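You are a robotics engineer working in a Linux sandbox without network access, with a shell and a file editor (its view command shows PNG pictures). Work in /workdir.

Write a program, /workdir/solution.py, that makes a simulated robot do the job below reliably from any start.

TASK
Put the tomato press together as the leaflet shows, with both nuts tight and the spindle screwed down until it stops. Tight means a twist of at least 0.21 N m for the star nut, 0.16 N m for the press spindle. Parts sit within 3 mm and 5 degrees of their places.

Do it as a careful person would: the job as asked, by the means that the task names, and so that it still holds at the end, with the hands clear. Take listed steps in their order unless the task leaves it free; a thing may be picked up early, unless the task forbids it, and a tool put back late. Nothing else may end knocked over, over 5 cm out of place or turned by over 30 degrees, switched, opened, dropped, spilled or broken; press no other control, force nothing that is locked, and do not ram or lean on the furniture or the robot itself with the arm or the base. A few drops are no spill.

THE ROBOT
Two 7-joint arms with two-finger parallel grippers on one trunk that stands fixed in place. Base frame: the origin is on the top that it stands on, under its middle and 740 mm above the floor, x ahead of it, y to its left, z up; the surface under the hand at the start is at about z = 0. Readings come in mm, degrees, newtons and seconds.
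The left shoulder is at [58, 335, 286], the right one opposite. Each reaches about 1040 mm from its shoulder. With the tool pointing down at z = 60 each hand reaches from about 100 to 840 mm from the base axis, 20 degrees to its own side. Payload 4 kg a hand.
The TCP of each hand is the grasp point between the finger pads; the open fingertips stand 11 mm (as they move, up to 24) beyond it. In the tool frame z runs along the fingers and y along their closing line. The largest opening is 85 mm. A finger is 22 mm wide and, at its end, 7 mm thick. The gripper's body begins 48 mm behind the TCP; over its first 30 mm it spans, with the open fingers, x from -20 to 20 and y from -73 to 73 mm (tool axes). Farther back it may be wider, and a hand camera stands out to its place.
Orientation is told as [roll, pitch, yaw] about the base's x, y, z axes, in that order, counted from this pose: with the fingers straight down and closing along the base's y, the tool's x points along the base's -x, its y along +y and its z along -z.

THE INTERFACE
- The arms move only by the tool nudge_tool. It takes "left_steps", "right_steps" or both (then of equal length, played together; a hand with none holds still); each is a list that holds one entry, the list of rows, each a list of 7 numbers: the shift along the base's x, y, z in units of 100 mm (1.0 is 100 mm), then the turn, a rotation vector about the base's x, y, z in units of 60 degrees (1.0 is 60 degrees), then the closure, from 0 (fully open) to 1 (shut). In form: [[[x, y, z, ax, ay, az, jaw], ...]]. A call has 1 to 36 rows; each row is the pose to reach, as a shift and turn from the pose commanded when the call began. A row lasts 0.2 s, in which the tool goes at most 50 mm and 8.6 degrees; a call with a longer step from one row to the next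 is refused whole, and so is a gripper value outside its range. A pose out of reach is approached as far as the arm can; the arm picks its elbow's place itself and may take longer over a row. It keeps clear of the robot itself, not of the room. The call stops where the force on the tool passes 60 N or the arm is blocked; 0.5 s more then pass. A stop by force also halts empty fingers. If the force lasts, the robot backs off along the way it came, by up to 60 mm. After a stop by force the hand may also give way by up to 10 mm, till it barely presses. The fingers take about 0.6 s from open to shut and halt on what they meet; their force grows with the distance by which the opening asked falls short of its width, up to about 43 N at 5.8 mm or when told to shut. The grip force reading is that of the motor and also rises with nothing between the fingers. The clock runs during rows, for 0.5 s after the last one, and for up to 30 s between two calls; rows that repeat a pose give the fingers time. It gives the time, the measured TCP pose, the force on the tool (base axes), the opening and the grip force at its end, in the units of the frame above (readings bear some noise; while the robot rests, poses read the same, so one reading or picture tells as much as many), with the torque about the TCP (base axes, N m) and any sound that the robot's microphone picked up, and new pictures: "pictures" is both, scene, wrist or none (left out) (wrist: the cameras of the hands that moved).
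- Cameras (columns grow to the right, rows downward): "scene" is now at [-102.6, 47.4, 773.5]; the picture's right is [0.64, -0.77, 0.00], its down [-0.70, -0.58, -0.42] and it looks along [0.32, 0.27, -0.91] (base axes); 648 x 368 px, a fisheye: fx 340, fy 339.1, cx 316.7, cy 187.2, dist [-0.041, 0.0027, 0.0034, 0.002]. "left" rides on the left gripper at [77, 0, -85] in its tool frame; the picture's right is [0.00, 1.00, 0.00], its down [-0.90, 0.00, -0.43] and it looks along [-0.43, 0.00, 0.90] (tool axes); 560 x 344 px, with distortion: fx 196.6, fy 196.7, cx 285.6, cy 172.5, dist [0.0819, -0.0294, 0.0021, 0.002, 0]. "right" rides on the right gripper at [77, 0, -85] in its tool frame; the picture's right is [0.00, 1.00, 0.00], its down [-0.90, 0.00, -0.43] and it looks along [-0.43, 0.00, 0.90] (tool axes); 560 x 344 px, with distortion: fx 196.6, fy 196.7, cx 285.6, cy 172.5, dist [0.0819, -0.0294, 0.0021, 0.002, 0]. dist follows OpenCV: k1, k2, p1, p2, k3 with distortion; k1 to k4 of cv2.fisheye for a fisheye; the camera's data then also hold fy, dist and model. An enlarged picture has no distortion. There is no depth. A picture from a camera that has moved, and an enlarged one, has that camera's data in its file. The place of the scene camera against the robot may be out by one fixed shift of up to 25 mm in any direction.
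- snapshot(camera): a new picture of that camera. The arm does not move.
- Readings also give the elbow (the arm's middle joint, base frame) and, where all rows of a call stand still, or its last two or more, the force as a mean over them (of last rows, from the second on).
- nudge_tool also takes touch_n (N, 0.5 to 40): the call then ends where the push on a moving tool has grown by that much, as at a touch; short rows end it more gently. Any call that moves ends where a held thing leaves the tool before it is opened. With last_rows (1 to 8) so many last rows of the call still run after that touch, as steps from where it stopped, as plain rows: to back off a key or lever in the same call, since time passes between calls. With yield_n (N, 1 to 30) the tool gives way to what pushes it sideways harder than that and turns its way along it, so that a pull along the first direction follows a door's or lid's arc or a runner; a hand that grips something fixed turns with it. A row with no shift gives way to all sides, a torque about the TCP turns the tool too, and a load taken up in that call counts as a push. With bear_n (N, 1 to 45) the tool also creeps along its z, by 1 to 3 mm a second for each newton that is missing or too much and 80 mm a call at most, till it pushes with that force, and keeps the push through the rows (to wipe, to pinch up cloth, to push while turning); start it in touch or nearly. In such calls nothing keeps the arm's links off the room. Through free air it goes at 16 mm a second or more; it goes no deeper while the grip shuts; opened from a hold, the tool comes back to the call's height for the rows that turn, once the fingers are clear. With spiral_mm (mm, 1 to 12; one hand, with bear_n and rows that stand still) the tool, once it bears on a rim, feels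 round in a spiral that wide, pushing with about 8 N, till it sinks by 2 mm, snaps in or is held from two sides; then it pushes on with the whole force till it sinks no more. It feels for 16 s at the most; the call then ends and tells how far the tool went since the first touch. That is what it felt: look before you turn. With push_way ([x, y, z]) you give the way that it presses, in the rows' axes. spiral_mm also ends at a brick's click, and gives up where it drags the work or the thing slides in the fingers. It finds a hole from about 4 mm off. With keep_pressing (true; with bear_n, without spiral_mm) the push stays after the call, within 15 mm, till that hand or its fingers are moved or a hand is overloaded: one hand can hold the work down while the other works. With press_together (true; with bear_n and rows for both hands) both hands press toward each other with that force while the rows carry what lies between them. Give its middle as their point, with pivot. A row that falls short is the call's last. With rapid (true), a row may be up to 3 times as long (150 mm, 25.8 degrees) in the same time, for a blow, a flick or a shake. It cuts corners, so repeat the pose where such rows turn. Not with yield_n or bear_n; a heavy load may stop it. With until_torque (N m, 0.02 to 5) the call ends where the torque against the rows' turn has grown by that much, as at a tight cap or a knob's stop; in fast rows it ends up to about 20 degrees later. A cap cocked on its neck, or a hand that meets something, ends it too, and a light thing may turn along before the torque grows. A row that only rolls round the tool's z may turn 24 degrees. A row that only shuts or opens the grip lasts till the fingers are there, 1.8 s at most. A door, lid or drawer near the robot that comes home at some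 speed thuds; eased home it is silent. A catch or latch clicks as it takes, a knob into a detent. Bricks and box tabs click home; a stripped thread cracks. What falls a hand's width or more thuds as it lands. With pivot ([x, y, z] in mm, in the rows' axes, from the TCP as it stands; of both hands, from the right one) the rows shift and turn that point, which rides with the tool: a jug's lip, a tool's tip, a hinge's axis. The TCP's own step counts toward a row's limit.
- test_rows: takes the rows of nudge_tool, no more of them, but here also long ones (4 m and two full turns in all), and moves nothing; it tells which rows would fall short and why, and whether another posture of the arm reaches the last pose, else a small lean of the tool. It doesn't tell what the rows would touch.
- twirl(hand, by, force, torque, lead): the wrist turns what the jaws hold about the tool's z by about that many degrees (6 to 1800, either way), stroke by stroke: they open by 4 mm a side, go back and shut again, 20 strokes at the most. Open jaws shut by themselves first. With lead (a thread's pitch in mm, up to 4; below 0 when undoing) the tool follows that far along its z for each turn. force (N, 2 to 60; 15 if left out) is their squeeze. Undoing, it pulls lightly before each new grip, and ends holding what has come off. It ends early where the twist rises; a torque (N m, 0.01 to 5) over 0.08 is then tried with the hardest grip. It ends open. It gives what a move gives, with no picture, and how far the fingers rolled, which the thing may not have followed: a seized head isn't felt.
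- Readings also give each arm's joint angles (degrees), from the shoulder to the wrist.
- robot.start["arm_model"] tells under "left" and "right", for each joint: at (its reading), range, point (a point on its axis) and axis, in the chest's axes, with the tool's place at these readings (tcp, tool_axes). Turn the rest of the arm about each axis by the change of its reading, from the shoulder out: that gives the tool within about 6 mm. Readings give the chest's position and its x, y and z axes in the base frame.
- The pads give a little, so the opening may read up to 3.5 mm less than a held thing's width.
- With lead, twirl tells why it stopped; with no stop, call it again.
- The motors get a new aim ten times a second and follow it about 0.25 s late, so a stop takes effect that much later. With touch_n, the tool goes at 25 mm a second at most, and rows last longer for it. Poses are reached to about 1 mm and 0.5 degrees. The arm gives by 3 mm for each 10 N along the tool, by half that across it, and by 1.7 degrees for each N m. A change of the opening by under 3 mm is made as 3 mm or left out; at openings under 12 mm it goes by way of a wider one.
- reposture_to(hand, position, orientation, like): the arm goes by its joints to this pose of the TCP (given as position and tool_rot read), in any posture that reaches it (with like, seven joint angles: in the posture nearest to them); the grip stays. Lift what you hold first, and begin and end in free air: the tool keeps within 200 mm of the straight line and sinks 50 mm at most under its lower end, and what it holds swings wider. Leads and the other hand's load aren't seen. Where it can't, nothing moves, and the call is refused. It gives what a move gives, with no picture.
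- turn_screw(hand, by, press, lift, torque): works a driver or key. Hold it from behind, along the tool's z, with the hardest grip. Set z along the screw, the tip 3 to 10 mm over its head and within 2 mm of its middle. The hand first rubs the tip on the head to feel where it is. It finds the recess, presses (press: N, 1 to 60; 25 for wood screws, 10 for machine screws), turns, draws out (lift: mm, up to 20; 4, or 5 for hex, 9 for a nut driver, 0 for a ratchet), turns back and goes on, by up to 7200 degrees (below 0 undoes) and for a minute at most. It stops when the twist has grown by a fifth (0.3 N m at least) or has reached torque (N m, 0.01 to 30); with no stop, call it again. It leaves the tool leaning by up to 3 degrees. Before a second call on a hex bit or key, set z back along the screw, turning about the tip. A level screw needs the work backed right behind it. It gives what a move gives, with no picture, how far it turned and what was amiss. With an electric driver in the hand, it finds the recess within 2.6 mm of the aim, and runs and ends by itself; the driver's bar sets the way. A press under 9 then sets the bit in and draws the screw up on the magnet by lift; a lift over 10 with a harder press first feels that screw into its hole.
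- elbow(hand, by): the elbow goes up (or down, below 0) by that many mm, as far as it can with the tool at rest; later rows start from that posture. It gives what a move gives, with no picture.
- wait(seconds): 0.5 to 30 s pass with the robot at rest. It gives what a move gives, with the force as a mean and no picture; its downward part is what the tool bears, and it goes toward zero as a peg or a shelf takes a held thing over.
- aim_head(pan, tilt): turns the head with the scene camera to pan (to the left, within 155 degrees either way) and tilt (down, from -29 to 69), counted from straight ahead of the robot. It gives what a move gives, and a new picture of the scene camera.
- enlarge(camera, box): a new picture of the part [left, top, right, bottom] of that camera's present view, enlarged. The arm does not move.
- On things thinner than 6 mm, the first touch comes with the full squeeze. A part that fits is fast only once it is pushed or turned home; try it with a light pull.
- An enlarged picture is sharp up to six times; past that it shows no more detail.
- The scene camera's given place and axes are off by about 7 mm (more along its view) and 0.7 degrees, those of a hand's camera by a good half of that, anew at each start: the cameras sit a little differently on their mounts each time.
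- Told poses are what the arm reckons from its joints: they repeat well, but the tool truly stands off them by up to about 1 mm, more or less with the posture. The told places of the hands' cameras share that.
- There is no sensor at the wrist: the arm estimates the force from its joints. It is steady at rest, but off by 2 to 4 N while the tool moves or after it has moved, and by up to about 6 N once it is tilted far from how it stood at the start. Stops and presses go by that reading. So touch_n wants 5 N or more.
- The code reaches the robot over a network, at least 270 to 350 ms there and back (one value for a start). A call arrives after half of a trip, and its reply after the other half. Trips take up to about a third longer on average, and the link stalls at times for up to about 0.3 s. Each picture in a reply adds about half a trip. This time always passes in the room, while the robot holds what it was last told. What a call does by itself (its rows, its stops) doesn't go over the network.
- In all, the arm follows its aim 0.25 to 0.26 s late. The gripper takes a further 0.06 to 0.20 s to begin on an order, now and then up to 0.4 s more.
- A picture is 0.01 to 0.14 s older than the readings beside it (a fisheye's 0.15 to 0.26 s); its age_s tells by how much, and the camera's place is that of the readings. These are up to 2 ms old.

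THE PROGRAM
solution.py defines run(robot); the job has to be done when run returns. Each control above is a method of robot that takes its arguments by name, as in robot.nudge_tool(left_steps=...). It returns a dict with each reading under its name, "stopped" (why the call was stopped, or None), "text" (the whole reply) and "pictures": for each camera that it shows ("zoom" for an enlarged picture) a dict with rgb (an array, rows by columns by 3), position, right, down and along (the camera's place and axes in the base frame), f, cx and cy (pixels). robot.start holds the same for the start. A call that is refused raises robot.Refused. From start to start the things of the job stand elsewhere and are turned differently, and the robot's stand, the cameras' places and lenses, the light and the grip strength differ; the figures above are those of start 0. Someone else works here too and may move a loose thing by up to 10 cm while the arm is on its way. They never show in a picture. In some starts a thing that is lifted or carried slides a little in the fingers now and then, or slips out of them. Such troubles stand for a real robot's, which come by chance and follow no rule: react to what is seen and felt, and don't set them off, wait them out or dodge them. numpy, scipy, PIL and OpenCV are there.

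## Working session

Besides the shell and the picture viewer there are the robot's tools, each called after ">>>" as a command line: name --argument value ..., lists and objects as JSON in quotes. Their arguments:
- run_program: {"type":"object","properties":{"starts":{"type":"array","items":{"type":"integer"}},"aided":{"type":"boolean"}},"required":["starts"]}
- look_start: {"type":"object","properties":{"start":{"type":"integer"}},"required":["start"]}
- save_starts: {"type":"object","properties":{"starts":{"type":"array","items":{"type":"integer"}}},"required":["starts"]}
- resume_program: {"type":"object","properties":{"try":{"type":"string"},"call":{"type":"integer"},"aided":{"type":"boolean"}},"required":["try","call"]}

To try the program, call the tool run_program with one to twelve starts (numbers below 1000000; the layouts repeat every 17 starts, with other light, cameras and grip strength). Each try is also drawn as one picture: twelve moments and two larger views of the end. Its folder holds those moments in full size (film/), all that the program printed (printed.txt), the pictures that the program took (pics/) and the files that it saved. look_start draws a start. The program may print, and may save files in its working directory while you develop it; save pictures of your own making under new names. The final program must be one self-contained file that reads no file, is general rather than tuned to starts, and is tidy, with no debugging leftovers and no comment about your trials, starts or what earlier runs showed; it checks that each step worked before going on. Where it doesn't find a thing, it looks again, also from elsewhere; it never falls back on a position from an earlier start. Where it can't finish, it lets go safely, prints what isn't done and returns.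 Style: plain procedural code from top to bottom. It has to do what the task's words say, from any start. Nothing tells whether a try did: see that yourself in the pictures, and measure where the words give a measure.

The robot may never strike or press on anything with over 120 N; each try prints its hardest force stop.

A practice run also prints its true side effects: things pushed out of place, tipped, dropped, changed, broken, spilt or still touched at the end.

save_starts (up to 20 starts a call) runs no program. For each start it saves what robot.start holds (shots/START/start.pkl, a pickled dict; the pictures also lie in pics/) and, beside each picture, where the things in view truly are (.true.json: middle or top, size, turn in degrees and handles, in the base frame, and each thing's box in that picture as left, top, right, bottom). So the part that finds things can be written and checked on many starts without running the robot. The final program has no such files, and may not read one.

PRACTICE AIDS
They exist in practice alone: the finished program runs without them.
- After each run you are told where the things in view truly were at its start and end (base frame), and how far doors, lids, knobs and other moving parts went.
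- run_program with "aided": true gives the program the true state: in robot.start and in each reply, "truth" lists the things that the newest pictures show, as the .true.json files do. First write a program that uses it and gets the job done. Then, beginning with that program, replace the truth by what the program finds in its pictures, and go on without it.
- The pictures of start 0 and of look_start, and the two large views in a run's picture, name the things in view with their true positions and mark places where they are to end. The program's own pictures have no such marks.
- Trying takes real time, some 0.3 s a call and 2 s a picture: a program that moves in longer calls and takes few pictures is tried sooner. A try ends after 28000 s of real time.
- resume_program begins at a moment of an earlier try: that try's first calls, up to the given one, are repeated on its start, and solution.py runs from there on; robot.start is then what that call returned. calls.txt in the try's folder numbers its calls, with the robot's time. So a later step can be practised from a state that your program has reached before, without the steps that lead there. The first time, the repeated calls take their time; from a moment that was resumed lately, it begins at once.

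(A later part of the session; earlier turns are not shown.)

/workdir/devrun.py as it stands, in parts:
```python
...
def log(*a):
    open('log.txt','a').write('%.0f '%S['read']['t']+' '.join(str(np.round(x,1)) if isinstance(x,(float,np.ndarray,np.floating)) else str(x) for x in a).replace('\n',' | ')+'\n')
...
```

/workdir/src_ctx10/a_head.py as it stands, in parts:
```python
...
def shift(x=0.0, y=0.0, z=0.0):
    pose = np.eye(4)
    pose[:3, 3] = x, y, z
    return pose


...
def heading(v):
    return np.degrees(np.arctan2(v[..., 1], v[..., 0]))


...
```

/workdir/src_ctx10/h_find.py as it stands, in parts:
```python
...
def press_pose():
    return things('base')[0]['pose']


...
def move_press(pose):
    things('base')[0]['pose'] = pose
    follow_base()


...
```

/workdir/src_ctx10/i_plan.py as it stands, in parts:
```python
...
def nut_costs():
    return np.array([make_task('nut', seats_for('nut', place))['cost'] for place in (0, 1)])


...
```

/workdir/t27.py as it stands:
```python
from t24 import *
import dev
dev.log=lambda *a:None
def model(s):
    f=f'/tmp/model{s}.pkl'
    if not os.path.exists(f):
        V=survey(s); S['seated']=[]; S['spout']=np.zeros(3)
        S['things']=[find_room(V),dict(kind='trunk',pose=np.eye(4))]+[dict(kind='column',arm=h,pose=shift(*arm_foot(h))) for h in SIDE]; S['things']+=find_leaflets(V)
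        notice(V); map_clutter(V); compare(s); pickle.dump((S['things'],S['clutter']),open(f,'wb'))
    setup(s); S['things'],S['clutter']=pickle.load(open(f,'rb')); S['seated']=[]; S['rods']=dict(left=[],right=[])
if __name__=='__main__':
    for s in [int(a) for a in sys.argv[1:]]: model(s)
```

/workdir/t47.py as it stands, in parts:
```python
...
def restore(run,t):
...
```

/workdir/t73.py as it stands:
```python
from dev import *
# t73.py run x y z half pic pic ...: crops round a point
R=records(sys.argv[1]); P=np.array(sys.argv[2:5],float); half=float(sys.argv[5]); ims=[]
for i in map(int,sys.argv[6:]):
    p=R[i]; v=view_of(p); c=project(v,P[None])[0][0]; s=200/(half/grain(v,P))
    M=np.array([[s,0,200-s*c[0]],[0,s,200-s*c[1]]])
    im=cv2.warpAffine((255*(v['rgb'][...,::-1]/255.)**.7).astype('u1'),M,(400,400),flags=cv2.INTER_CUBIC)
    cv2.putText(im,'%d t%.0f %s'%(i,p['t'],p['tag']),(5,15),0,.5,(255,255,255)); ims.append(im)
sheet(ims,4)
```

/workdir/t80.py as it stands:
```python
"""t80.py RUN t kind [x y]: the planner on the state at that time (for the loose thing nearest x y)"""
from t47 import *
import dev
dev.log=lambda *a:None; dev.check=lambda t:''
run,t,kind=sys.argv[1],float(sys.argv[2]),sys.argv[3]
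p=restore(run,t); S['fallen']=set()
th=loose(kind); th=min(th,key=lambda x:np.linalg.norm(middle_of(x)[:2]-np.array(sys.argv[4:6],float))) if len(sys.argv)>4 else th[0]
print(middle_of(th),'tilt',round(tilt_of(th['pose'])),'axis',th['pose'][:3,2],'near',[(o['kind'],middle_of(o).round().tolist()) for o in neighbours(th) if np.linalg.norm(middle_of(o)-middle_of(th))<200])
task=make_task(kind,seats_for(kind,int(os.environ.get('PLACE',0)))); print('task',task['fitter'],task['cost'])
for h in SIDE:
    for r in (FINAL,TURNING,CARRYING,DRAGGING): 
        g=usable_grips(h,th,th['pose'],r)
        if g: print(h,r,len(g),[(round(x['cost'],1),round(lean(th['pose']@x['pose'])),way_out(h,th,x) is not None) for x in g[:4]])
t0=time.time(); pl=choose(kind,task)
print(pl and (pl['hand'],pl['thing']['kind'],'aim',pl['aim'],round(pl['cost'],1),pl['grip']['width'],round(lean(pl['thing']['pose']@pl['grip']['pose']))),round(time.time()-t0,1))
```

View /workdir/pics/a.png

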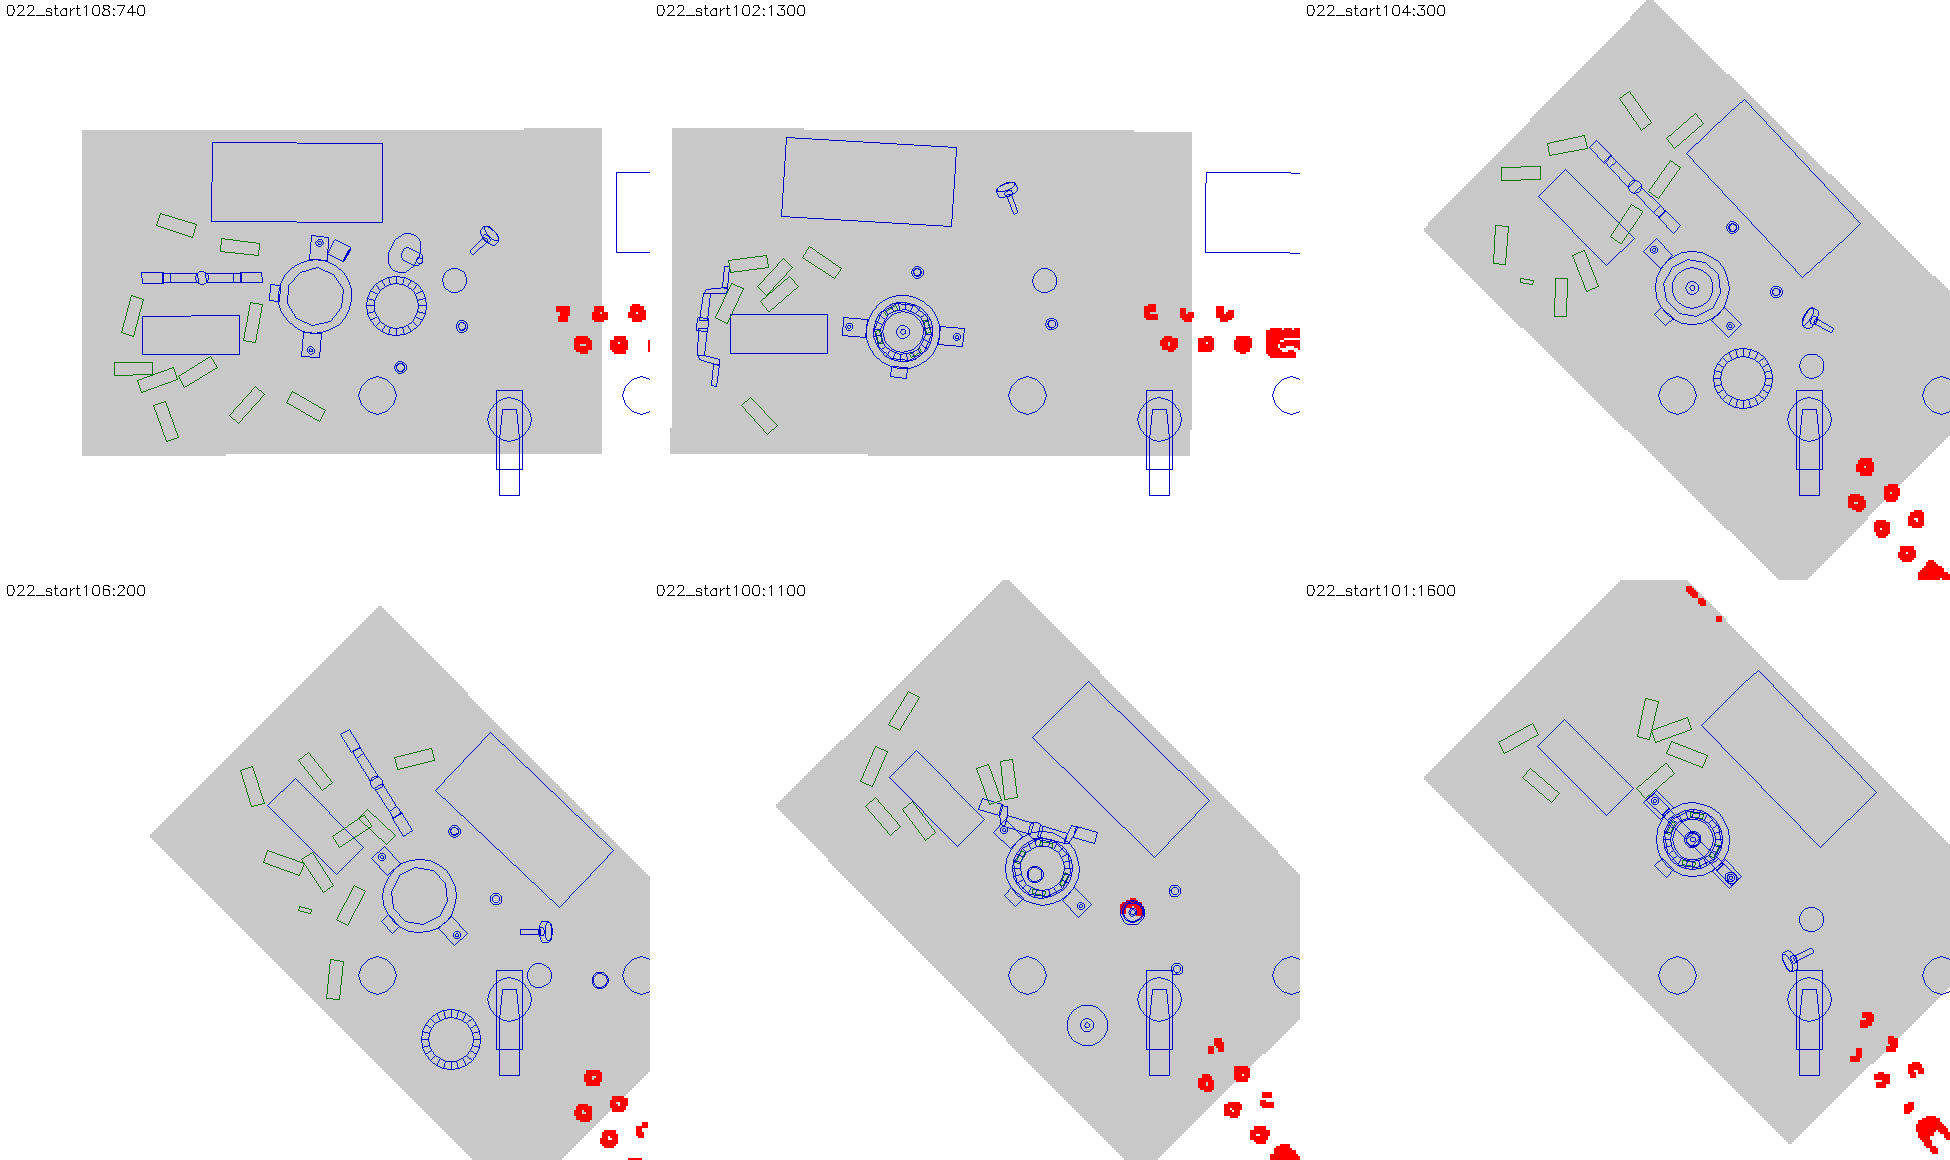

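```bash
cd /workdir; awk '$1>=225 && $1<=260' runs/022_start108/log.txt | grep -v cand | cut -c1-150 | head -24; python3 t80.py 022_start108 245 plate;  python3 t80.py 022_start108 746 block; python3 t80.py 022_start100 1100 yoke;  f() { awk -v a=$2 -v b=$3 '$1>=a && $1<=b' runs/022_start$1/log.txt | grep -v "cand\|by joints\|  feel\|lifted\|  gap\|SOUND\|pic .* search" | grep -v "   fit" | sed 's/  */ /g' | cut -c1-${4:-120}; }; f 100 970 1240 | grep -v "stave\|nut"
```

```text
226     pic 25 examine
226    fit plate [409.8 240.8  26.3] tilt 129.0 blur 3.75 support 0.74 shown 0.56 own 1.00 bare 0.00
230     pic 26 examine
230    fit plate [409.8 244.2  26.3] tilt 129.0 blur 0.66 support 0.72 shown 1.00 own 0.94 bare 0.00
230  task left 2.0
230   by joints 1 [  43.   66.   -7.   80.   36.   92. -138.] [35.  3. -0. 81. -0. 91.  0.]
242     pic 27 search
242     pic 28 search
242     pic 29 search
242     pic 30 search
242     pic 31 search
242    fit plate [406.2 242.4  26.3] tilt 129.0 blur 1.65 support 0.65 shown 0.85 own 1.00 bare 0.00
242    fit spindle [441.4  67.7  17.9] tilt 71.6 blur 1.22 support 0.67 shown 1.00 own 1.00 bare 0.00
242    fit stave [259.2 943.7   5. ] tilt 90.0 blur 10.41 support 0.67 shown 0.57 own 1.00 bare 0.00
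242    fit stave [422.9 674.5   5. ] tilt 90.0 blur 1.52 support 0.92 shown 1.00 own 1.00 bare 0.00
242    fit stave [485.8 832.3   5. ] tilt 90.0 blur 1.56 support 0.83 shown 1.00 own 1.00 bare 0.00
242    fit plate [360.6 119.7 114.1] tilt 104.2 blur 1.23 support 0.31 shown 0.90 own 0.44 bare 0.22
242    fit plate [358.3 133.2 120.2] tilt 90.1 blur 1.22 support 0.23 shown 0.90 own 0.39 bare 0.11
242    fit plate [348.8 115.4 114.4] tilt 16.8 blur 1.48 support 0.24 shown 0.83 own 0.37 bare 0.21
242    fit plate [352.6 129.3  43.2] tilt 104.6 blur 1.45 support 0.32 shown 0.90 own 0.56 bare 0.06
242    fit plate [338.7 129.5  72.3] tilt 18.6 blur 1.32 support 0.31 shown 0.89 own 0.40 bare 0.20
242    fit plate [360.5 132.3 119.8] tilt 91.4 blur 1.22 support 0.34 shown 0.90 own 0.50 bare 0.17
242    fit plate [349.9 127.6  43.3] tilt 106.5 blur 1.31 support 0.28 shown 0.95 own 0.44 bare 0.11
242    fit plate [353.7 128.6  41.9] tilt 104.5 blur 1.45 support 0.30 shown 0.90 own 0.44 bare 0.11
[409.77 244.16  26.28] tilt 129 axis [-0.36 -0.69 -0.63] near [('holder', [348.0, 137.0, 18.0]), ('hoop', [284.0, 283.0, 8.0]), ('spindle', [442.0, 66.0, 18.0])]
task left 1.9878091746818676
None 0.1
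[420.63 426.88  20.  ] tilt 90 axis [-0.5  -0.87 -0.  ] near [('base', [308.0, 497.0, 56.0]), ('plate', [407.0, 244.0, 26.0]), ('hoop', [284.0, 283.0, 8.0])]
task left 0.16000000000000003
None 0.1
[432.66 307.39  33.82] tilt 32 axis [-0.51  0.15  0.85] near [('base', [320.0, 300.0, 56.0]), ('stave', [300.0, 238.0, 68.0]), ('stave', [388.0, 283.0, 68.0]), ('stave', [356.0, 347.0, 68.0]), ('stave', [268.0, 302.0, 68.0]), ('hoop', [328.0, 293.0, 112.0]), ('stave', [549.0, 377.0, 5.0]), ('stave', [537.0, 426.0, 5.0]), ('block', [312.0, 311.0, 22.0])]
task left 0.28039711331437833
right 2 2 [(np.float64(2.1), 24, True), (np.float64(2.4), 31, True)]
None 5.0
972 TEST DROP yoke [380.7 319.8 270.5] lean 0.5
974 lost yoke 0.0
978 pic 172 locate_press
978 base [-1. -0.6 -0.2] [0. 0. 0.2] -0.2 support 0.78 TRUE-est [ 1.8 -0.4 0.1] yaw -135.0 tilt 0 z [0.0, 112.0]
978 pic 173 inspect
978 sits [-0.1 1.2 0.3] 0.4 support 0.34 TRUE-est [106. 14.4 -86. ] yaw 74.0 tilt 32 z [-1.0, 69.0]
981 pic 174 hunt
981 fallen yoke [432.2 306.7 34.3] 31.9 0.87 0.38 TRUE-est [ 1.8 0.3 -0.3] yaw 74.0 tilt 32 z [-1.0, 69.0]
1008 pic 175 borne_out_again
1008 task left 0.3
1017 fallen yoke [432.9 307. 38.1] 31.8 0.88 0.25 TRUE-est [ 1.1 -0. -4.1] yaw 74.0 tilt 32 z [-1.0, 69.0]
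1054 pic 181 borne_out_again
1063 pic 182 borne_out_again
1063 task left 0.3
1072 fallen yoke [432.9 305.6 34.8] 32.0 0.89 0.19 TRUE-est [ 1.1 1.4 -0.8] yaw 74.0 tilt 32 z [-1.0, 69.0]
1109 pic 188 borne_out_again
1120 pic 189 borne_out_again
1120 task left 0.3
1130 fallen yoke [432.3 306.1 34.5] 32.1 0.92 0.21 TRUE-est [ 1.7 0.9 -0.5] yaw 74.0 tilt 32 z [-1.0, 69.0]
1166 pic 195 borne_out_again
1181 pic 196 borne_out_again
1181 task left 0.3
1190 fallen yoke [432.7 306.1 35.2] 32.0 0.89 0.23 TRUE-est [ 1.3 0.9 -1.2] yaw 74.0 tilt 32 z [-1.0, 69.0]
1227 pic 202 borne_out_again
1236 pic 203 borne_out_again
1236 task left 0.3
1236 FAIL yoke 0
1236 task left 1.7
```

```bash
cd /workdir; cat > f.sh <<'E'
# f.sh RUN_start from to [width] [grep -v pattern]
awk -v a=$2 -v b=$3 '$1>=a && $1<=b' runs/$1/log.txt | grep -v "cand\|by joints\|  feel\|lifted\|  gap\|SOUND\|pic .* search\|   fit\|  load\|  base\|task " | grep -v "${5:-zzzz}" | sed 's/  */ /g; s/TRUE-est/T/' | cut -c1-${4:-110}
E
sh f.sh 022_start100 1600 1790 110 "stave"; echo; sh f.sh 022_start101 700 1790 110 "stave\|pic\|twirl\|yoke\|hoop" | head -40; echo; sh f.sh 022_start104 1650 1815 110 "stave"; echo; sh f.sh 022_start102 2135 2311 110 "stave"
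```

```text
1603 STOPPED twirl the twist at the wrist rose to the torque asked for
1603 twirl fingers rolled: 1.0 | strokes: 2 | stopped: the twist at the wrist rose to the torque asked for [ -
1605 pic 220 locate_press
1605 pic 221 inspect
1605 sits [0.3 0. 0.2] 0.2 support 0.89 T [-289.3 -421.8 -96.8] yaw -100.0 tilt 90 z [-6.0, 33.0]
1605 STEP nut 1 cpu 430
1618 pic 222 examine
1623 pic 223 examine
1623 pick nut left [ -56.6 -223.8 14.3] aim 2 lean 21.1 open 40 T [ 0.6 -1.2 -0.3] yaw -100.0 tilt 90 z [-6.0,
1648 pic 224 check_load
1648 pic 225 lower
1651 pic 226 check_load
1668 pic 227 examine
1671 pic 228 examine
1671 pick nut left [531.4 258.3 14.3] aim 1 lean 45.0 open 40 T [ 0.6 0.7 -0.3] yaw 155.0 tilt 90 z [-6.0, 33.
1684 pic 229 check_load
1684 pic 230 lower
1687 pic 231 check_load
1701 pic 232 examine
1704 pic 233 examine
1704 pick nut left [283.5 -46.5 11. ] aim None lean 0.0 open 40 T [ 0.5 -0.5 -0. ] yaw 132.0 tilt 0 z [0.0, 22
1710 STOPPED nudge_tool stopped in row 3 (left hand): the held thing left the tool; the commanded pose is now 
1710 lost nut 0.0
1714 pic 234 hunt
1714 fallen nut [246.2 34. 13.7] 54.0 0.81 0.23 T [ 0.8 -1. -0.7] yaw -146.0 tilt 55 z [-9.0, 36.0]
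1726 pic 235 borne_out_again

741 seat height [0.8 0.9]
743 sits [0.3 0.4 0.7] 0.2 support 0.91 T [0.7 1.3 0.2] yaw 81.0 tilt 0 z [18.0, 118.0]
876 STOPPED nudge_tool stopped in row 3 (left hand): the held thing left the tool; the commanded pose is now t
934 seat height [0.3 0.9]
937 sits [ 0.2 -1.3 1.6] 0.4 support 0.97 T [-0.5 -0.9 0.2] yaw -83.0 tilt 0 z [104.0, 121.0]
1175 seat height [ 0.7 -0.6]
1178 sits [ 0.1 0.6 -0.1] 0.8 support 0.83 T [ 0.8 1.3 -0.3] yaw -135.0 tilt 0 z [88.0, 152.0]
1178 STEP nut 0 cpu 291
1197 TEST DROP nut [ 59.8 -105.3 191.7] lean 44.9
1199 lost nut 0.0
1226 gone nut [341.7 -73.9 11. ] shown 1.00 own 0.79 bare 0.21
1226 new nut score 0.42
1246 TEST DROP nut [342.4 97.8 147.5] lean 0.4
1247 lost nut 0.0
1251 fallen nut [351.9 18.2 11. ] 0.0 0.64 0.19 T [ 1.1 -1.2 -0. ] yaw 129.0 tilt 0 z [0.0, 22.0]
1297 seat height [ 0.7 -0.7]
1493 sits [0.2 0.2 0.5] 0.3 support 0.92 T [0.9 0.5 0. ] yaw -59.0 tilt 0 z [100.0, 122.0]
1493 STEP nut 1 cpu 300
1553 fallen nut [956. 548.8 18.1] 121.8 0.70 0.27 T [-651. -351.8 92.9] yaw -59.0 tilt 0 z [100.0, 122.0]
1583 ghost nut [956. 548.8 18.1]
1610 new nut score 0.20
1616 gone nut [ 21.9 -105.9 11. ] shown 1.00 own 0.50 bare 0.12
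1623 fallen nut [289.5 231.4 18.3] 127.4 0.59 0.14 T [ 15.5 -34.4 92.7] yaw -59.0 tilt 0 z [100.0, 122.0]
1654 ghost nut [289.5 231.4 18.3]
1662 fallen nut [804.1 703.2 18.9] 119.9 0.64 0.16 T [-499.1 -506.2 92.1] yaw -59.0 tilt 0 z [100.0, 122.0]
1688 ghost nut [804.1 703.2 18.9]
1737 fallen nut [ 14.5 -101.1 11. ] 180.0 0.90 0.29 T [290.5 298.1 100. ] yaw -59.0 tilt 0 z [100.0, 122.0]
1737 ghost nut [ 14.5 -101.1 11. ]
1767 new nut score 0.15
1788 gone nut [ 19.4 -105.4 11. ] shown 1.00 own 0.27 bare 0.36
1788 FAIL nut 1
1788 STEP spindle 0 cpu 388

1656 STOPPED twirl the twist at the wrist rose to the torque asked for
1656 twirl fingers rolled: 158.0 | strokes: 5 | stopped: the twist at the wrist rose to the torque asked for [
1659 pic 238 locate_press
1659 pic 239 inspect
1659 sits [-0.1 -0. 1.2] 0.1 support 0.80 T [0.6 0. 1.1] yaw 128.0 tilt 0 z [100.0, 122.0]
1659 STEP nut 1 cpu 424
1739 new nut score 0.21
1750 pic 275 examine
1753 pic 276 examine
1753 pick spindle left [246.8 -26.8 17.9] aim 1 lean 0.0 open 64 
1763 pic 277 check_load
1763 pic 278 lower
1768 pic 279 check_load
1786 pic 280 examine
1786 gone nut [257.9 -16.7 11. ] shown 1.00 own 0.00 bare 1.00
1790 new nut score 0.22
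1796 pic 286 examine
1799 pic 287 examine
1799 pick nut left [258.6 166.4 11. ] aim 1 lean 15.0 open 40 T [-24.6 30.6 100. ] yaw 128.0 tilt 0 z [100.0, 
1808 pic 288 examine
1810 pic 289 examine
1810 gone nut [258.1 165.7 11. ] shown 1.00 own 0.60 bare 0.07
1810 FAIL nut 1
1810 STEP spindle 0 cpu 471
1815 pic 290 examine

2136 pic 332 examine
2139 pic 333 examine
2139 gone nut [397.1 137.8 11. ] shown 1.00 own 0.50 bare 0.21
2139 FAIL nut 1
2139 STEP spindle 0 cpu 699
2143 pic 334 examine
2145 pic 335 examine
2145 pick spindle left [550.7 370.2 17.9] aim 1 lean 0.0 open 64 
2156 TEST DROP spindle [557.7 378.9 200. ] lean 0.1
2157 lost spindle 0.0
2159 pic 336 hunt
2159 fallen spindle [492.9 355.9 17.9] 71.6 0.85 0.24 
2171 pic 337 borne_out_again
2184 pic 338 examine
2187 pic 339 examine
2187 new nut score 0.17
2187 pick spindle left [493.1 355.5 17.9] aim 1 lean 0.0 open 64 
2196 TEST DROP spindle [517. 346.3 86.1] lean 0.2
2198 lost spindle 0.0
2203 pic 340 hunt
2203 gone nut [495.1 360.7 11. ] shown 1.00 own 0.00 bare 1.00
2203 new block score 0.23
2203 new nut score 0.16
2216 pic 341 hunt
2228 pic 342 hunt
2237 pic 343 hunt
2263 gone block [566.7 365.6 22.4] shown 1.00 own 0.52 bare 0.04
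2263 gone nut [583.7 372.8 11. ] shown 1.00 own 0.67 bare 0.00
2263 new spindle score 0.20
2272 pic 354 examine
2272 gone spindle [554.1 333.7 41. ] shown 1.00 own 0.00 bare 1.00
2298 gone block [566.7 365.6 22.4] shown 1.00 own 0.56 bare 0.00
2298 gone nut [583.7 372.8 11. ] shown 1.00 own 0.67 bare 0.00
2298 new spindle score 0.19
2307 pic 365 examine
2307 gone spindle [554.1 332.7 41. ] shown 1.00 own 0.00 bare 1.00
2307 FAIL spindle 0
```

```bash
cd /workdir; python3 t73.py 022_start104 258 166 11 35 286 287 288 289; cp pics/a.png /tmp/1.png; python3 t73.py 022_start102 397 138 11 35 331 332 333 334;  cp pics/a.png /tmp/2.png; python3 t73.py 022_start102 570 365 20 80 340 341 342 343; cp pics/a.png /tmp/3.png; python3 - <<'E'
import cv2,numpy as np
cv2.imwrite('pics/a.png',np.vstack([cv2.imread('/tmp/%d.png'%i) for i in (1,2,3)]))
E
python3 t80.py 022_start100 1740 nut
```

```text
[246.42  34.23  13.75] tilt 54 axis [ 0.81 -0.07  0.59] near [('holder', [219.0, 69.0, 17.0]), ('spindle', [218.0, 66.0, 41.0])]
task left 2.7750581932203238
None 0.1
```

View /workdir/pics/a.png

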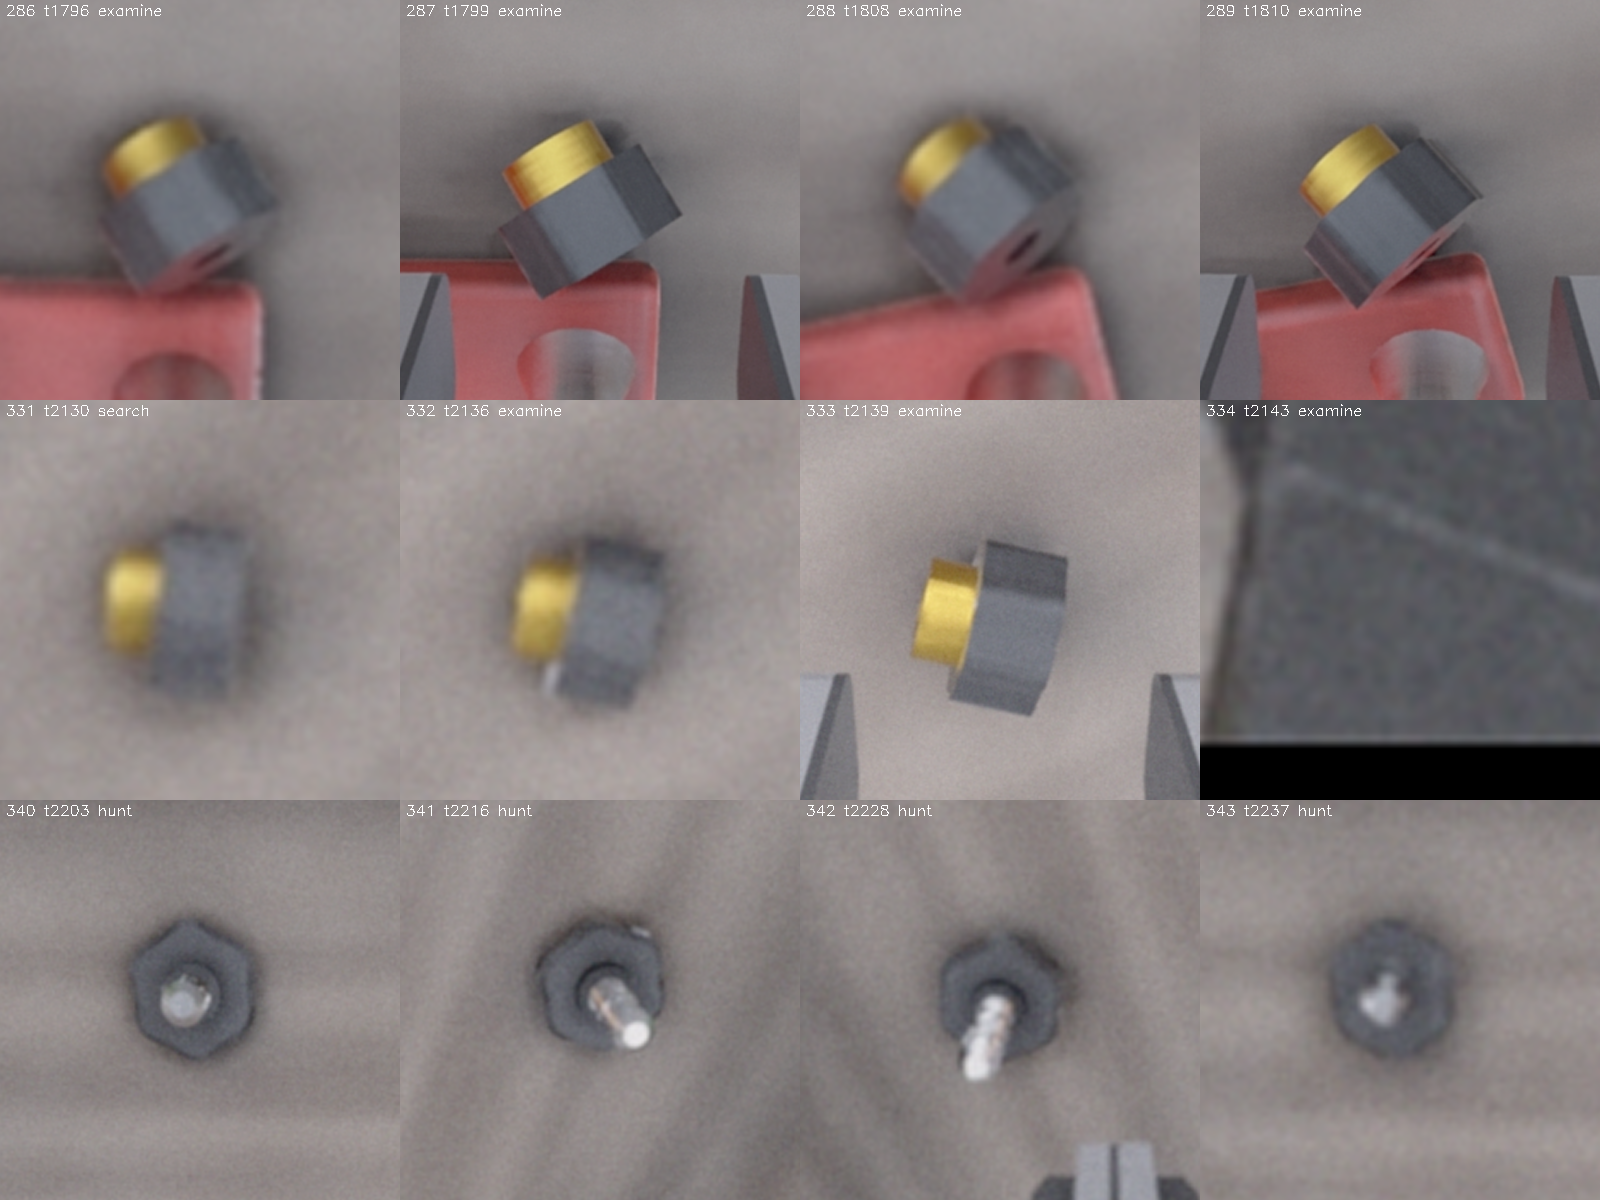

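```bash
cd /workdir; cat mock.py t34.py; sh f.sh 022_start103 1345 1520 110 "stave\|nut"; sh f.sh 022_start108 1575 1640 150; awk '$1>=1600 && $1<=1625' runs/022_start108/log.txt | grep "task\|STEP\|FAIL"
```

```text
"""Kinematic mock of the robot with perfect sight: runs the real planning code offline."""
from t27 import *
import dev, copy
G=vars(dev)
class Refused(Exception): pass
M=dict(verbose=False)
def publish():
    r=dict(S['read'],stopped=None,text='twist',t=M['t'])
    for h in SIDE:
        T=forward(h,M['q'][h][None])[0][0]
        r[h+'_position']=T[:3,3].tolist(); r[h+'_tool_rot']=Rotation.from_matrix(T[:3,:3]@DOWN[:3,:3]).as_euler('xyz',degrees=True).tolist()
        r[h+'_joint angles']=M['q'][h].tolist(); r[h+'_finger_gap']=M['gap'][h]
    return r
class Robot:
    Refused=Refused
    def nudge_tool(self,**k):
        h='left' if 'left_steps' in k else 'right'; rows=np.array(k[h+'_steps'][0]); T0=tool_pose(h); last=T0
        for row in rows:
            T=twist(np.r_[0,0,0,np.radians(row[3:6]*60)])@T0; T[:3,3]=T0[:3,3]+100*row[:3]
            if 'touch_n' in k and M.get('stop') is not None and T[2,3]<M['stop']: T[2,3]=M['stop']
            q,miss,pl=solve(h,T,M['q'][h][None],6); M['q'][h]=q[0]
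            if miss[0]>2: M['notes'].append('short%.0f'%miss[0])
            M['t']+=max(.2,distance(last,T)/25) if 'touch_n' in k else .2; last=T
        M['t']+=.85
        want=85*(1-rows[-1,6]); T=forward(h,M['q'][h][None])[0][0]
        if want<M['gap'][h]:
            held=S['held'][h]; w=M['gap'][h] if held else 0
            if not held and want==0 and len(rows)==2:
                for th in loose(*COUNTS):
                    for g in grips_on(th['kind']) if th['kind'] in TOPPLED and distance(th['pose'],T)<200 else []:
                        P=th['pose']@turn(Z,heading(th['pose'][2,:3])-90 if th['kind'] in ROUND and lean(th['pose'])>10 else 0)@g['pose']
                        if distance(P,T)<2 and angle(P,T)<2: w=g['width']
                if not w and len(rows)==2 and 60<T[2,3]<95 and distance(T,press_pose())<200: w=18
            want=max(want,w)
        M['gap'][h]=want
        return publish()
    def reposture_to(self,hand,position,orientation,like):
        M['nrep']=M.get('nrep',0)+1; M['t']+=1+np.abs(M['q'][hand]-like).max()/20; M['q'][hand]=np.array(like); return publish()
    def elbow(self,**k):
        M['notes'].append('elbow'); return publish()
    def twirl(self,**k):
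        M['t']+=40; return dict(publish(),stopped='torque asked')
def mock_look(hand,points=None):
    M['t']+=.5
    for th in filter(None,S['held'].values()): th['pose']=tool_pose(th['hand'])@th['grip']
def mlog(*a):
    if a[0]==' shift': M['notes'].append('shift%s'%a[1].round()[:2])
    if a[0]==' drag': M['notes'].append('drag')
    if a[0]==' pick': M['notes'].append(a[1][0]+a[2][0].upper()+str(a[5] or ''))
    if M['verbose']: print('%.0f'%M['t'],*[np.round(x,1) if isinstance(x,(float,np.ndarray)) else x for x in a])
def complete(s):
    """replace the seen parts by the truth where the survey missed or misplaced them"""
    for t in truth(s):
        k=NAMES.get(t['name'])
        if k in ('yoke','nut') and len(things(k))<COUNTS[k] and all(np.linalg.norm(middle_of(x)-t['centre'])>20 for x in things(k)):
            S['things'].append(dict(kind=k,blur=1,support=1,pose=shift(*t['centre'][:2],0)@turn(Z,t['yaw'])))
        if k=='stave' and len(things(k))<COUNTS[k] and all(np.linalg.norm(middle_of(x)-t['centre'])>15 for x in things(k)) and t['centre'][2]<7:
            S['things'].append(dict(kind=k,blur=1,support=1,pose=shift(*t['centre'])@turn(Z,t['yaw'])@turn(X,90)))
def start(s,verbose=False):
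    model(s); complete(s); [t.update(support=1) for t in S['things']]; M.update(t=40.,notes=[],verbose=verbose,gap=dict(left=0.,right=0.),q={h:joints(h) for h in SIDE})
    S.update(robot=Robot(),jaw=dict(left=1.,right=1.),shunned=[],dropped=[],fallen=set(),active='left')
    G.update(look=mock_look,notice=lambda *a,**k:None,check_load=lambda h:(mock_look(h),still_held(h))[1],locate_press=lambda h,s:(mock_look(h),True)[1],search=lambda *k:M['notes'].append('search'),log=mlog,inspect=lambda h,t:(t['pose'],1.,False),check=lambda t:'')
    S['read']=publish()
    for h in ('right','left'):
        polar=to_polar(h,tool_pose(h)); play(h,line(tool_pose(h),from_polar(h,[[polar[0],min(polar[1],400),LOOKOUT_HEIGHT,*polar[3:]]])[0]))
    survey_()
    M['t']=40.
survey_=G['job_survey']


def wrap_(name):
    f=G[name]
    def g(hand,*a,**k):
        r=f(hand,*a,**k)
        if (r is None or r is False) and M['verbose'] and (name!='way_by_rows' or len(a[-1])>1):
            print('   NO',name,hand,*[(to_polar(hand,x).round() if x.shape==(4,4) else x.round()) if isinstance(x,np.ndarray) else x for x in a])
        return r
    G[name]=g
for n_ in ('way_up','way_by_joints','way_by_rows','go_over','travel'): wrap_(n_)
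_ph=G['push_home']
def mock_push(hand,seat):
    M['stop']=(press_pose()@seat@inv(S['held'][hand]['grip']))[2,3]; r=_ph(hand,seat); M['stop']=None; return r
G['push_home']=mock_push
from mock import *
def sim(s,verbose=False):
    start(s,verbose); out=[]; t0=time.time()
    for kind,place in JOB:
        t=M['t']; M['notes']=[]
        if verbose: print('STEP',kind,place)
        M['stop']=None; ok=do_step(kind,place)
        out.append(f"{kind[:2]}{M['t']-t:.0f}"+('' if M['notes'] in (['sL1','sL'],[kind[0]+'L']) else ''.join('/'+n for n in M['notes']))+('' if ok else 'FAIL'+str([middle_of(t).round().astype(int).tolist() for t in things(kind) if 'seat' not in t][:2])+('HELD' if S['held']['left'] or S['held']['right'] else '')))
        if not ok:
            th=S['held']['left'] or S['held']['right'] or (loose(kind) or [None])[0]; S['held']=dict(left=None,right=None)
            if th: th.update(hand=None,seat=seats_for(kind,place)[0]); S['seated'].append(th); follow_base()
    print(s,'cpu',round(time.time()-t0),'t',round(M['t']),'rep',M.pop('nrep',0),' '.join(out),flush=True)
for s in [int(a) for a in sys.argv[1:]]: sim(s,len(sys.argv)==2)
1351 TEST DROP yoke [454.2 324.3 270.8] lean 0.3
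1353 lost yoke 0.0
1358 pic 197 locate_press
1358 pic 198 inspect
1358 sits [-0.2 -0.9 1.2] 1.2 support 0.30 T [ 95.3 19.8 -25. ] yaw -145.0 tilt 32 z [-1.0, 191.0]
1360 pic 199 hunt
1391 pic 200 hunt
1391 fallen yoke [496.3 312.1 95.4] 32.1 0.92 0.43 T [-0.3 -0.1 -0.4] yaw -145.0 tilt 32 z [-1.0, 191.0]
1415 pic 201 borne_out_again
1425 pic 202 borne_out_again
1429 pic 203 examine
1432 pic 204 examine
1432 pick yoke left [496.2 311.7 94.4] aim 1 lean 42.5 open 76 T [-0.2 0.3 0.6] yaw -145.0 tilt 32 z [-1.0, 19
1442 TEST DROP yoke [432.6 574.9 147.6] lean 56.1
1444 lost yoke 0.0
1448 pic 205 hunt
1467 pic 206 hunt
1467 new yoke score 0.20
1501 gone yoke [436.5 452.9 15.3] shown 0.85 own 0.59 bare 0.05
1501 new yoke score 0.37
1507 pic 217 examine
1507 gone yoke [424.7 461.5 32. ] shown 0.72 own 0.74 bare 0.22
1510 new yoke score 0.33
1516 pic 223 examine
1516 gone yoke [408.3 446.9 32. ] shown 0.72 own 0.74 bare 0.13
1516 new yoke score 0.30
1519 pic 224 examine
1519 gone yoke [385.4 437.6 32. ] shown 0.75 own 0.83 bare 0.00
1519 FAIL yoke 0
1587 pic 396 examine
1589 pic 397 examine
1589 pick yoke left [353.8 675.3 32. ] aim None lean 15.0 open 33.6 T [ 0.2 -1.3 -0. ] yaw -65.0 tilt 0 z [0.0, 64.0]
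1601 pic 398 check_load
1601 pic 399 locate_press
1605 pic 400 check_load
1605 pic 401 locate_press
1610 seat height [ 0.3 -0.2]
1613 pic 402 inspect
1613 sits [-0. 0.5 0.3] 0.1 support 0.92 T [-0. 0.2 -0.1] yaw -5.0 tilt 0 z [88.0, 152.0]
1613 STEP nut 0 cpu 376
1616 pic 403 hunt
1618 pic 404 hunt
1621 pic 405 hunt
1623 pic 406 hunt
1623 FAIL nut 0
1623 STEP nut 1 cpu 376
1627 pic 407 examine
1630 pic 408 examine
1630 pick nut left [130.3 271.3 11. ] aim 1 lean 45.0 open 40 T [-0.3 -0.3 -0. ] yaw 109.0 tilt 0 z [0.0, 22.0]
1639 pic 409 check_load
1639 pic 410 lower
1613 STEP nut 0 cpu 376
1613  task left 999.9
1616  task left 999.9
1618  task left 999.9
1621  task left 999.9
1623  task left 999.9
1623 FAIL nut 0
1623 STEP nut 1 cpu 376
1623  task left 0.1
```

```bash
cd /workdir; python3 t73.py 022_start103 418 466 30 190 205 206 207 208
```

```text
(no output)
```

View /workdir/pics/a.png

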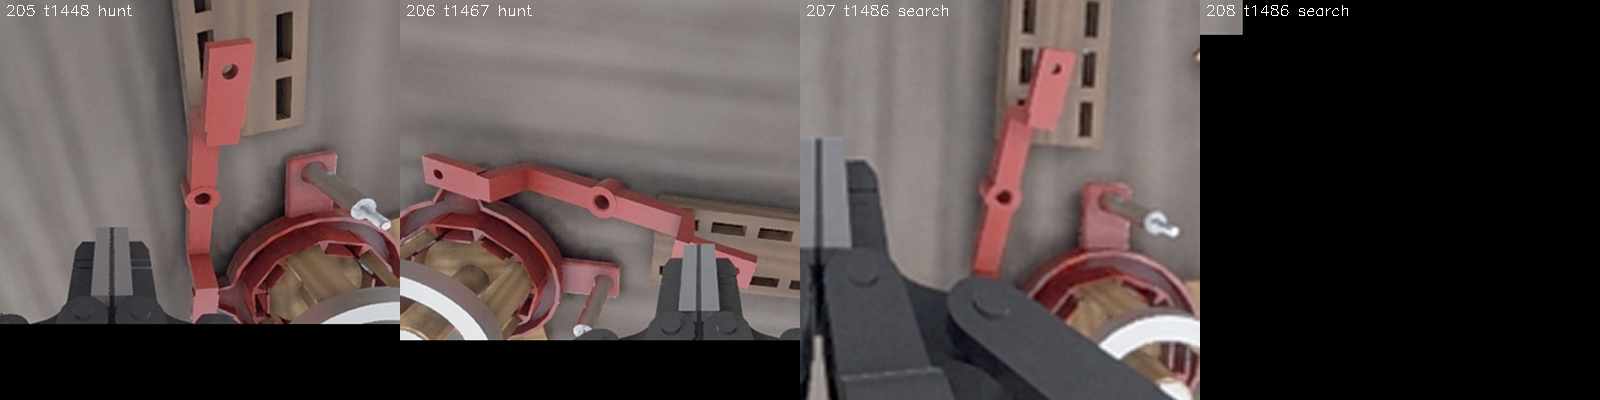

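```bash
cd /workdir; grep -n "shift" runs/022_start108/log.txt runs/021_start91/log.txt runs/019_start57/log.txt runs/013_start23/log.txt | cut -c1-150; awk '$1>=55 && $1<=125' runs/022_start108/log.txt | grep "base\|task\|gap" | cut -c1-150; awk '$1>=1430 && $1<=1445' runs/022_start108/log.txt | grep -v "fit\|cand" | cut -c1-150; cat > tt.py <<'E'
from t47 import *
import dev
dev.log=lambda *a:None; dev.check=lambda t:''
for t in (140,700,1000,1440,1600,1617):
    restore('022_start108',t); print(t,press_pose()[:3,3],heading(press_pose()[:,0]),nut_costs())
p=press_pose()
for dx in range(-10,40,4):
    move_press(shift(dx)@p); print(dx,nut_costs())
E
python3 tt.py
```

```text
runs/022_start108/log.txt:60:83  shift [40.7 16.8  0. ] left 30.0
runs/022_start108/log.txt:63:91   shifted [36.9 16.4 -2.1] [-11.3   1.2  -0.5]
runs/021_start91/log.txt:60:80  shift [40.7 16.8  0. ] left 30.0
runs/021_start91/log.txt:63:88   shifted [36.2 16.2 -2.6] [-8.  -1.5  1.6]
runs/019_start57/log.txt:61:80  shift [40.7 16.8  0. ] left 30.0
runs/019_start57/log.txt:64:87   shifted [36.5 16.8 -2.2] [-10.4   1.5  -1.8]
59    fit base [274.4 492.6  56.1] tilt 0.0 blur 2.93 support 0.71 shown 0.97 own 1.00 bare 0.00
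59    new base score 0.44
81   base [-0.6  1.3 -0.4] [-0.   0.   0.3] -0.4 support 0.91 TRUE-est [ 1.2 -1.9  0.3] yaw 178.0 tilt 0 z [0.0, 112.0]
83   base [ 0.3 -0.3 -0.2] [-0.   0.  -0.2] -0.2 support 0.83 TRUE-est [ 0.9 -1.6  0.2] yaw 178.0 tilt 0 z [0.0, 112.0]
88   gap 18.0 [0.1 1.6 1. ]
94   base [ -3.5 -11.9  -0.2] [-0.   0.  -2.9] -0.2 support 0.84 TRUE-est [-0.1 -2.1  0.1] yaw 175.0 tilt 0 z [0.0, 112.0]
94  task left 2.0
108   gap 32.0 [-0.6 -1.2  0.9] [-0.4 -1.   0.3]
124  task left 2.0
1432   feel stopped in row 5  [-0.7  0.1  6.6] [ 0.6 -0.5 -0.8]
1432   seat height [0.7 0.3]
1435     pic 383 inspect
1435   sits [-0.7  0.5  1.8] 0.3 support 0.96 TRUE-est [-1.1  0.5  0.4] yaw -29.0 tilt 0 z [104.0, 121.0]
1435 STEP yoke 0 cpu 313
1435  task left 0.3
1438     pic 384 examine
1441     pic 385 examine
1441    gone stave [103.1 877.8   5. ] shown 0.86 own 0.67 bare 0.17
1441    new stave score 0.25
1441  pick yoke left [354.8 770.4  32. ] aim None lean 0.0 open 33.6 TRUE-est [ 0.2 -0.4 -0. ] yaw -90.0 tilt 0 z [0.0, 64.0]
1444   feel  [ 0.1 -0.   1. ] [ 0.1 -0.3 -0.2]
140 [307.22 487.09  -0.17] 175.58897427438387 [1.85 0.06]
700 [307.22 487.09  -0.17] 175.58897427438387 [1.85 0.06]
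1000 [307.28 485.84  -0.07] 175.41871348241168 [1.86 0.05]
1440 [307.09 486.47  -0.4 ] 175.53124041403265 [1.86 0.05]
1600 [307.09 486.47  -0.4 ] 175.53124041403265 [1.86 0.05]
1617 [306.03 485.76  -0.13] 175.7879297920494 [999.94   0.11]
-10 [999.94   0.11]
-6 [999.94   0.11]
-2 [999.94   0.11]
2 [1.87 0.1 ]
6 [1.86 0.1 ]
10 [1.84 0.1 ]
14 [1.82 0.1 ]
18 [1.79 0.1 ]
22 [1.76 0.1 ]
26 [1.73 0.09]
30 [1.69 0.09]
34 [1.66 0.09]
38 [1.62 0.09]
```

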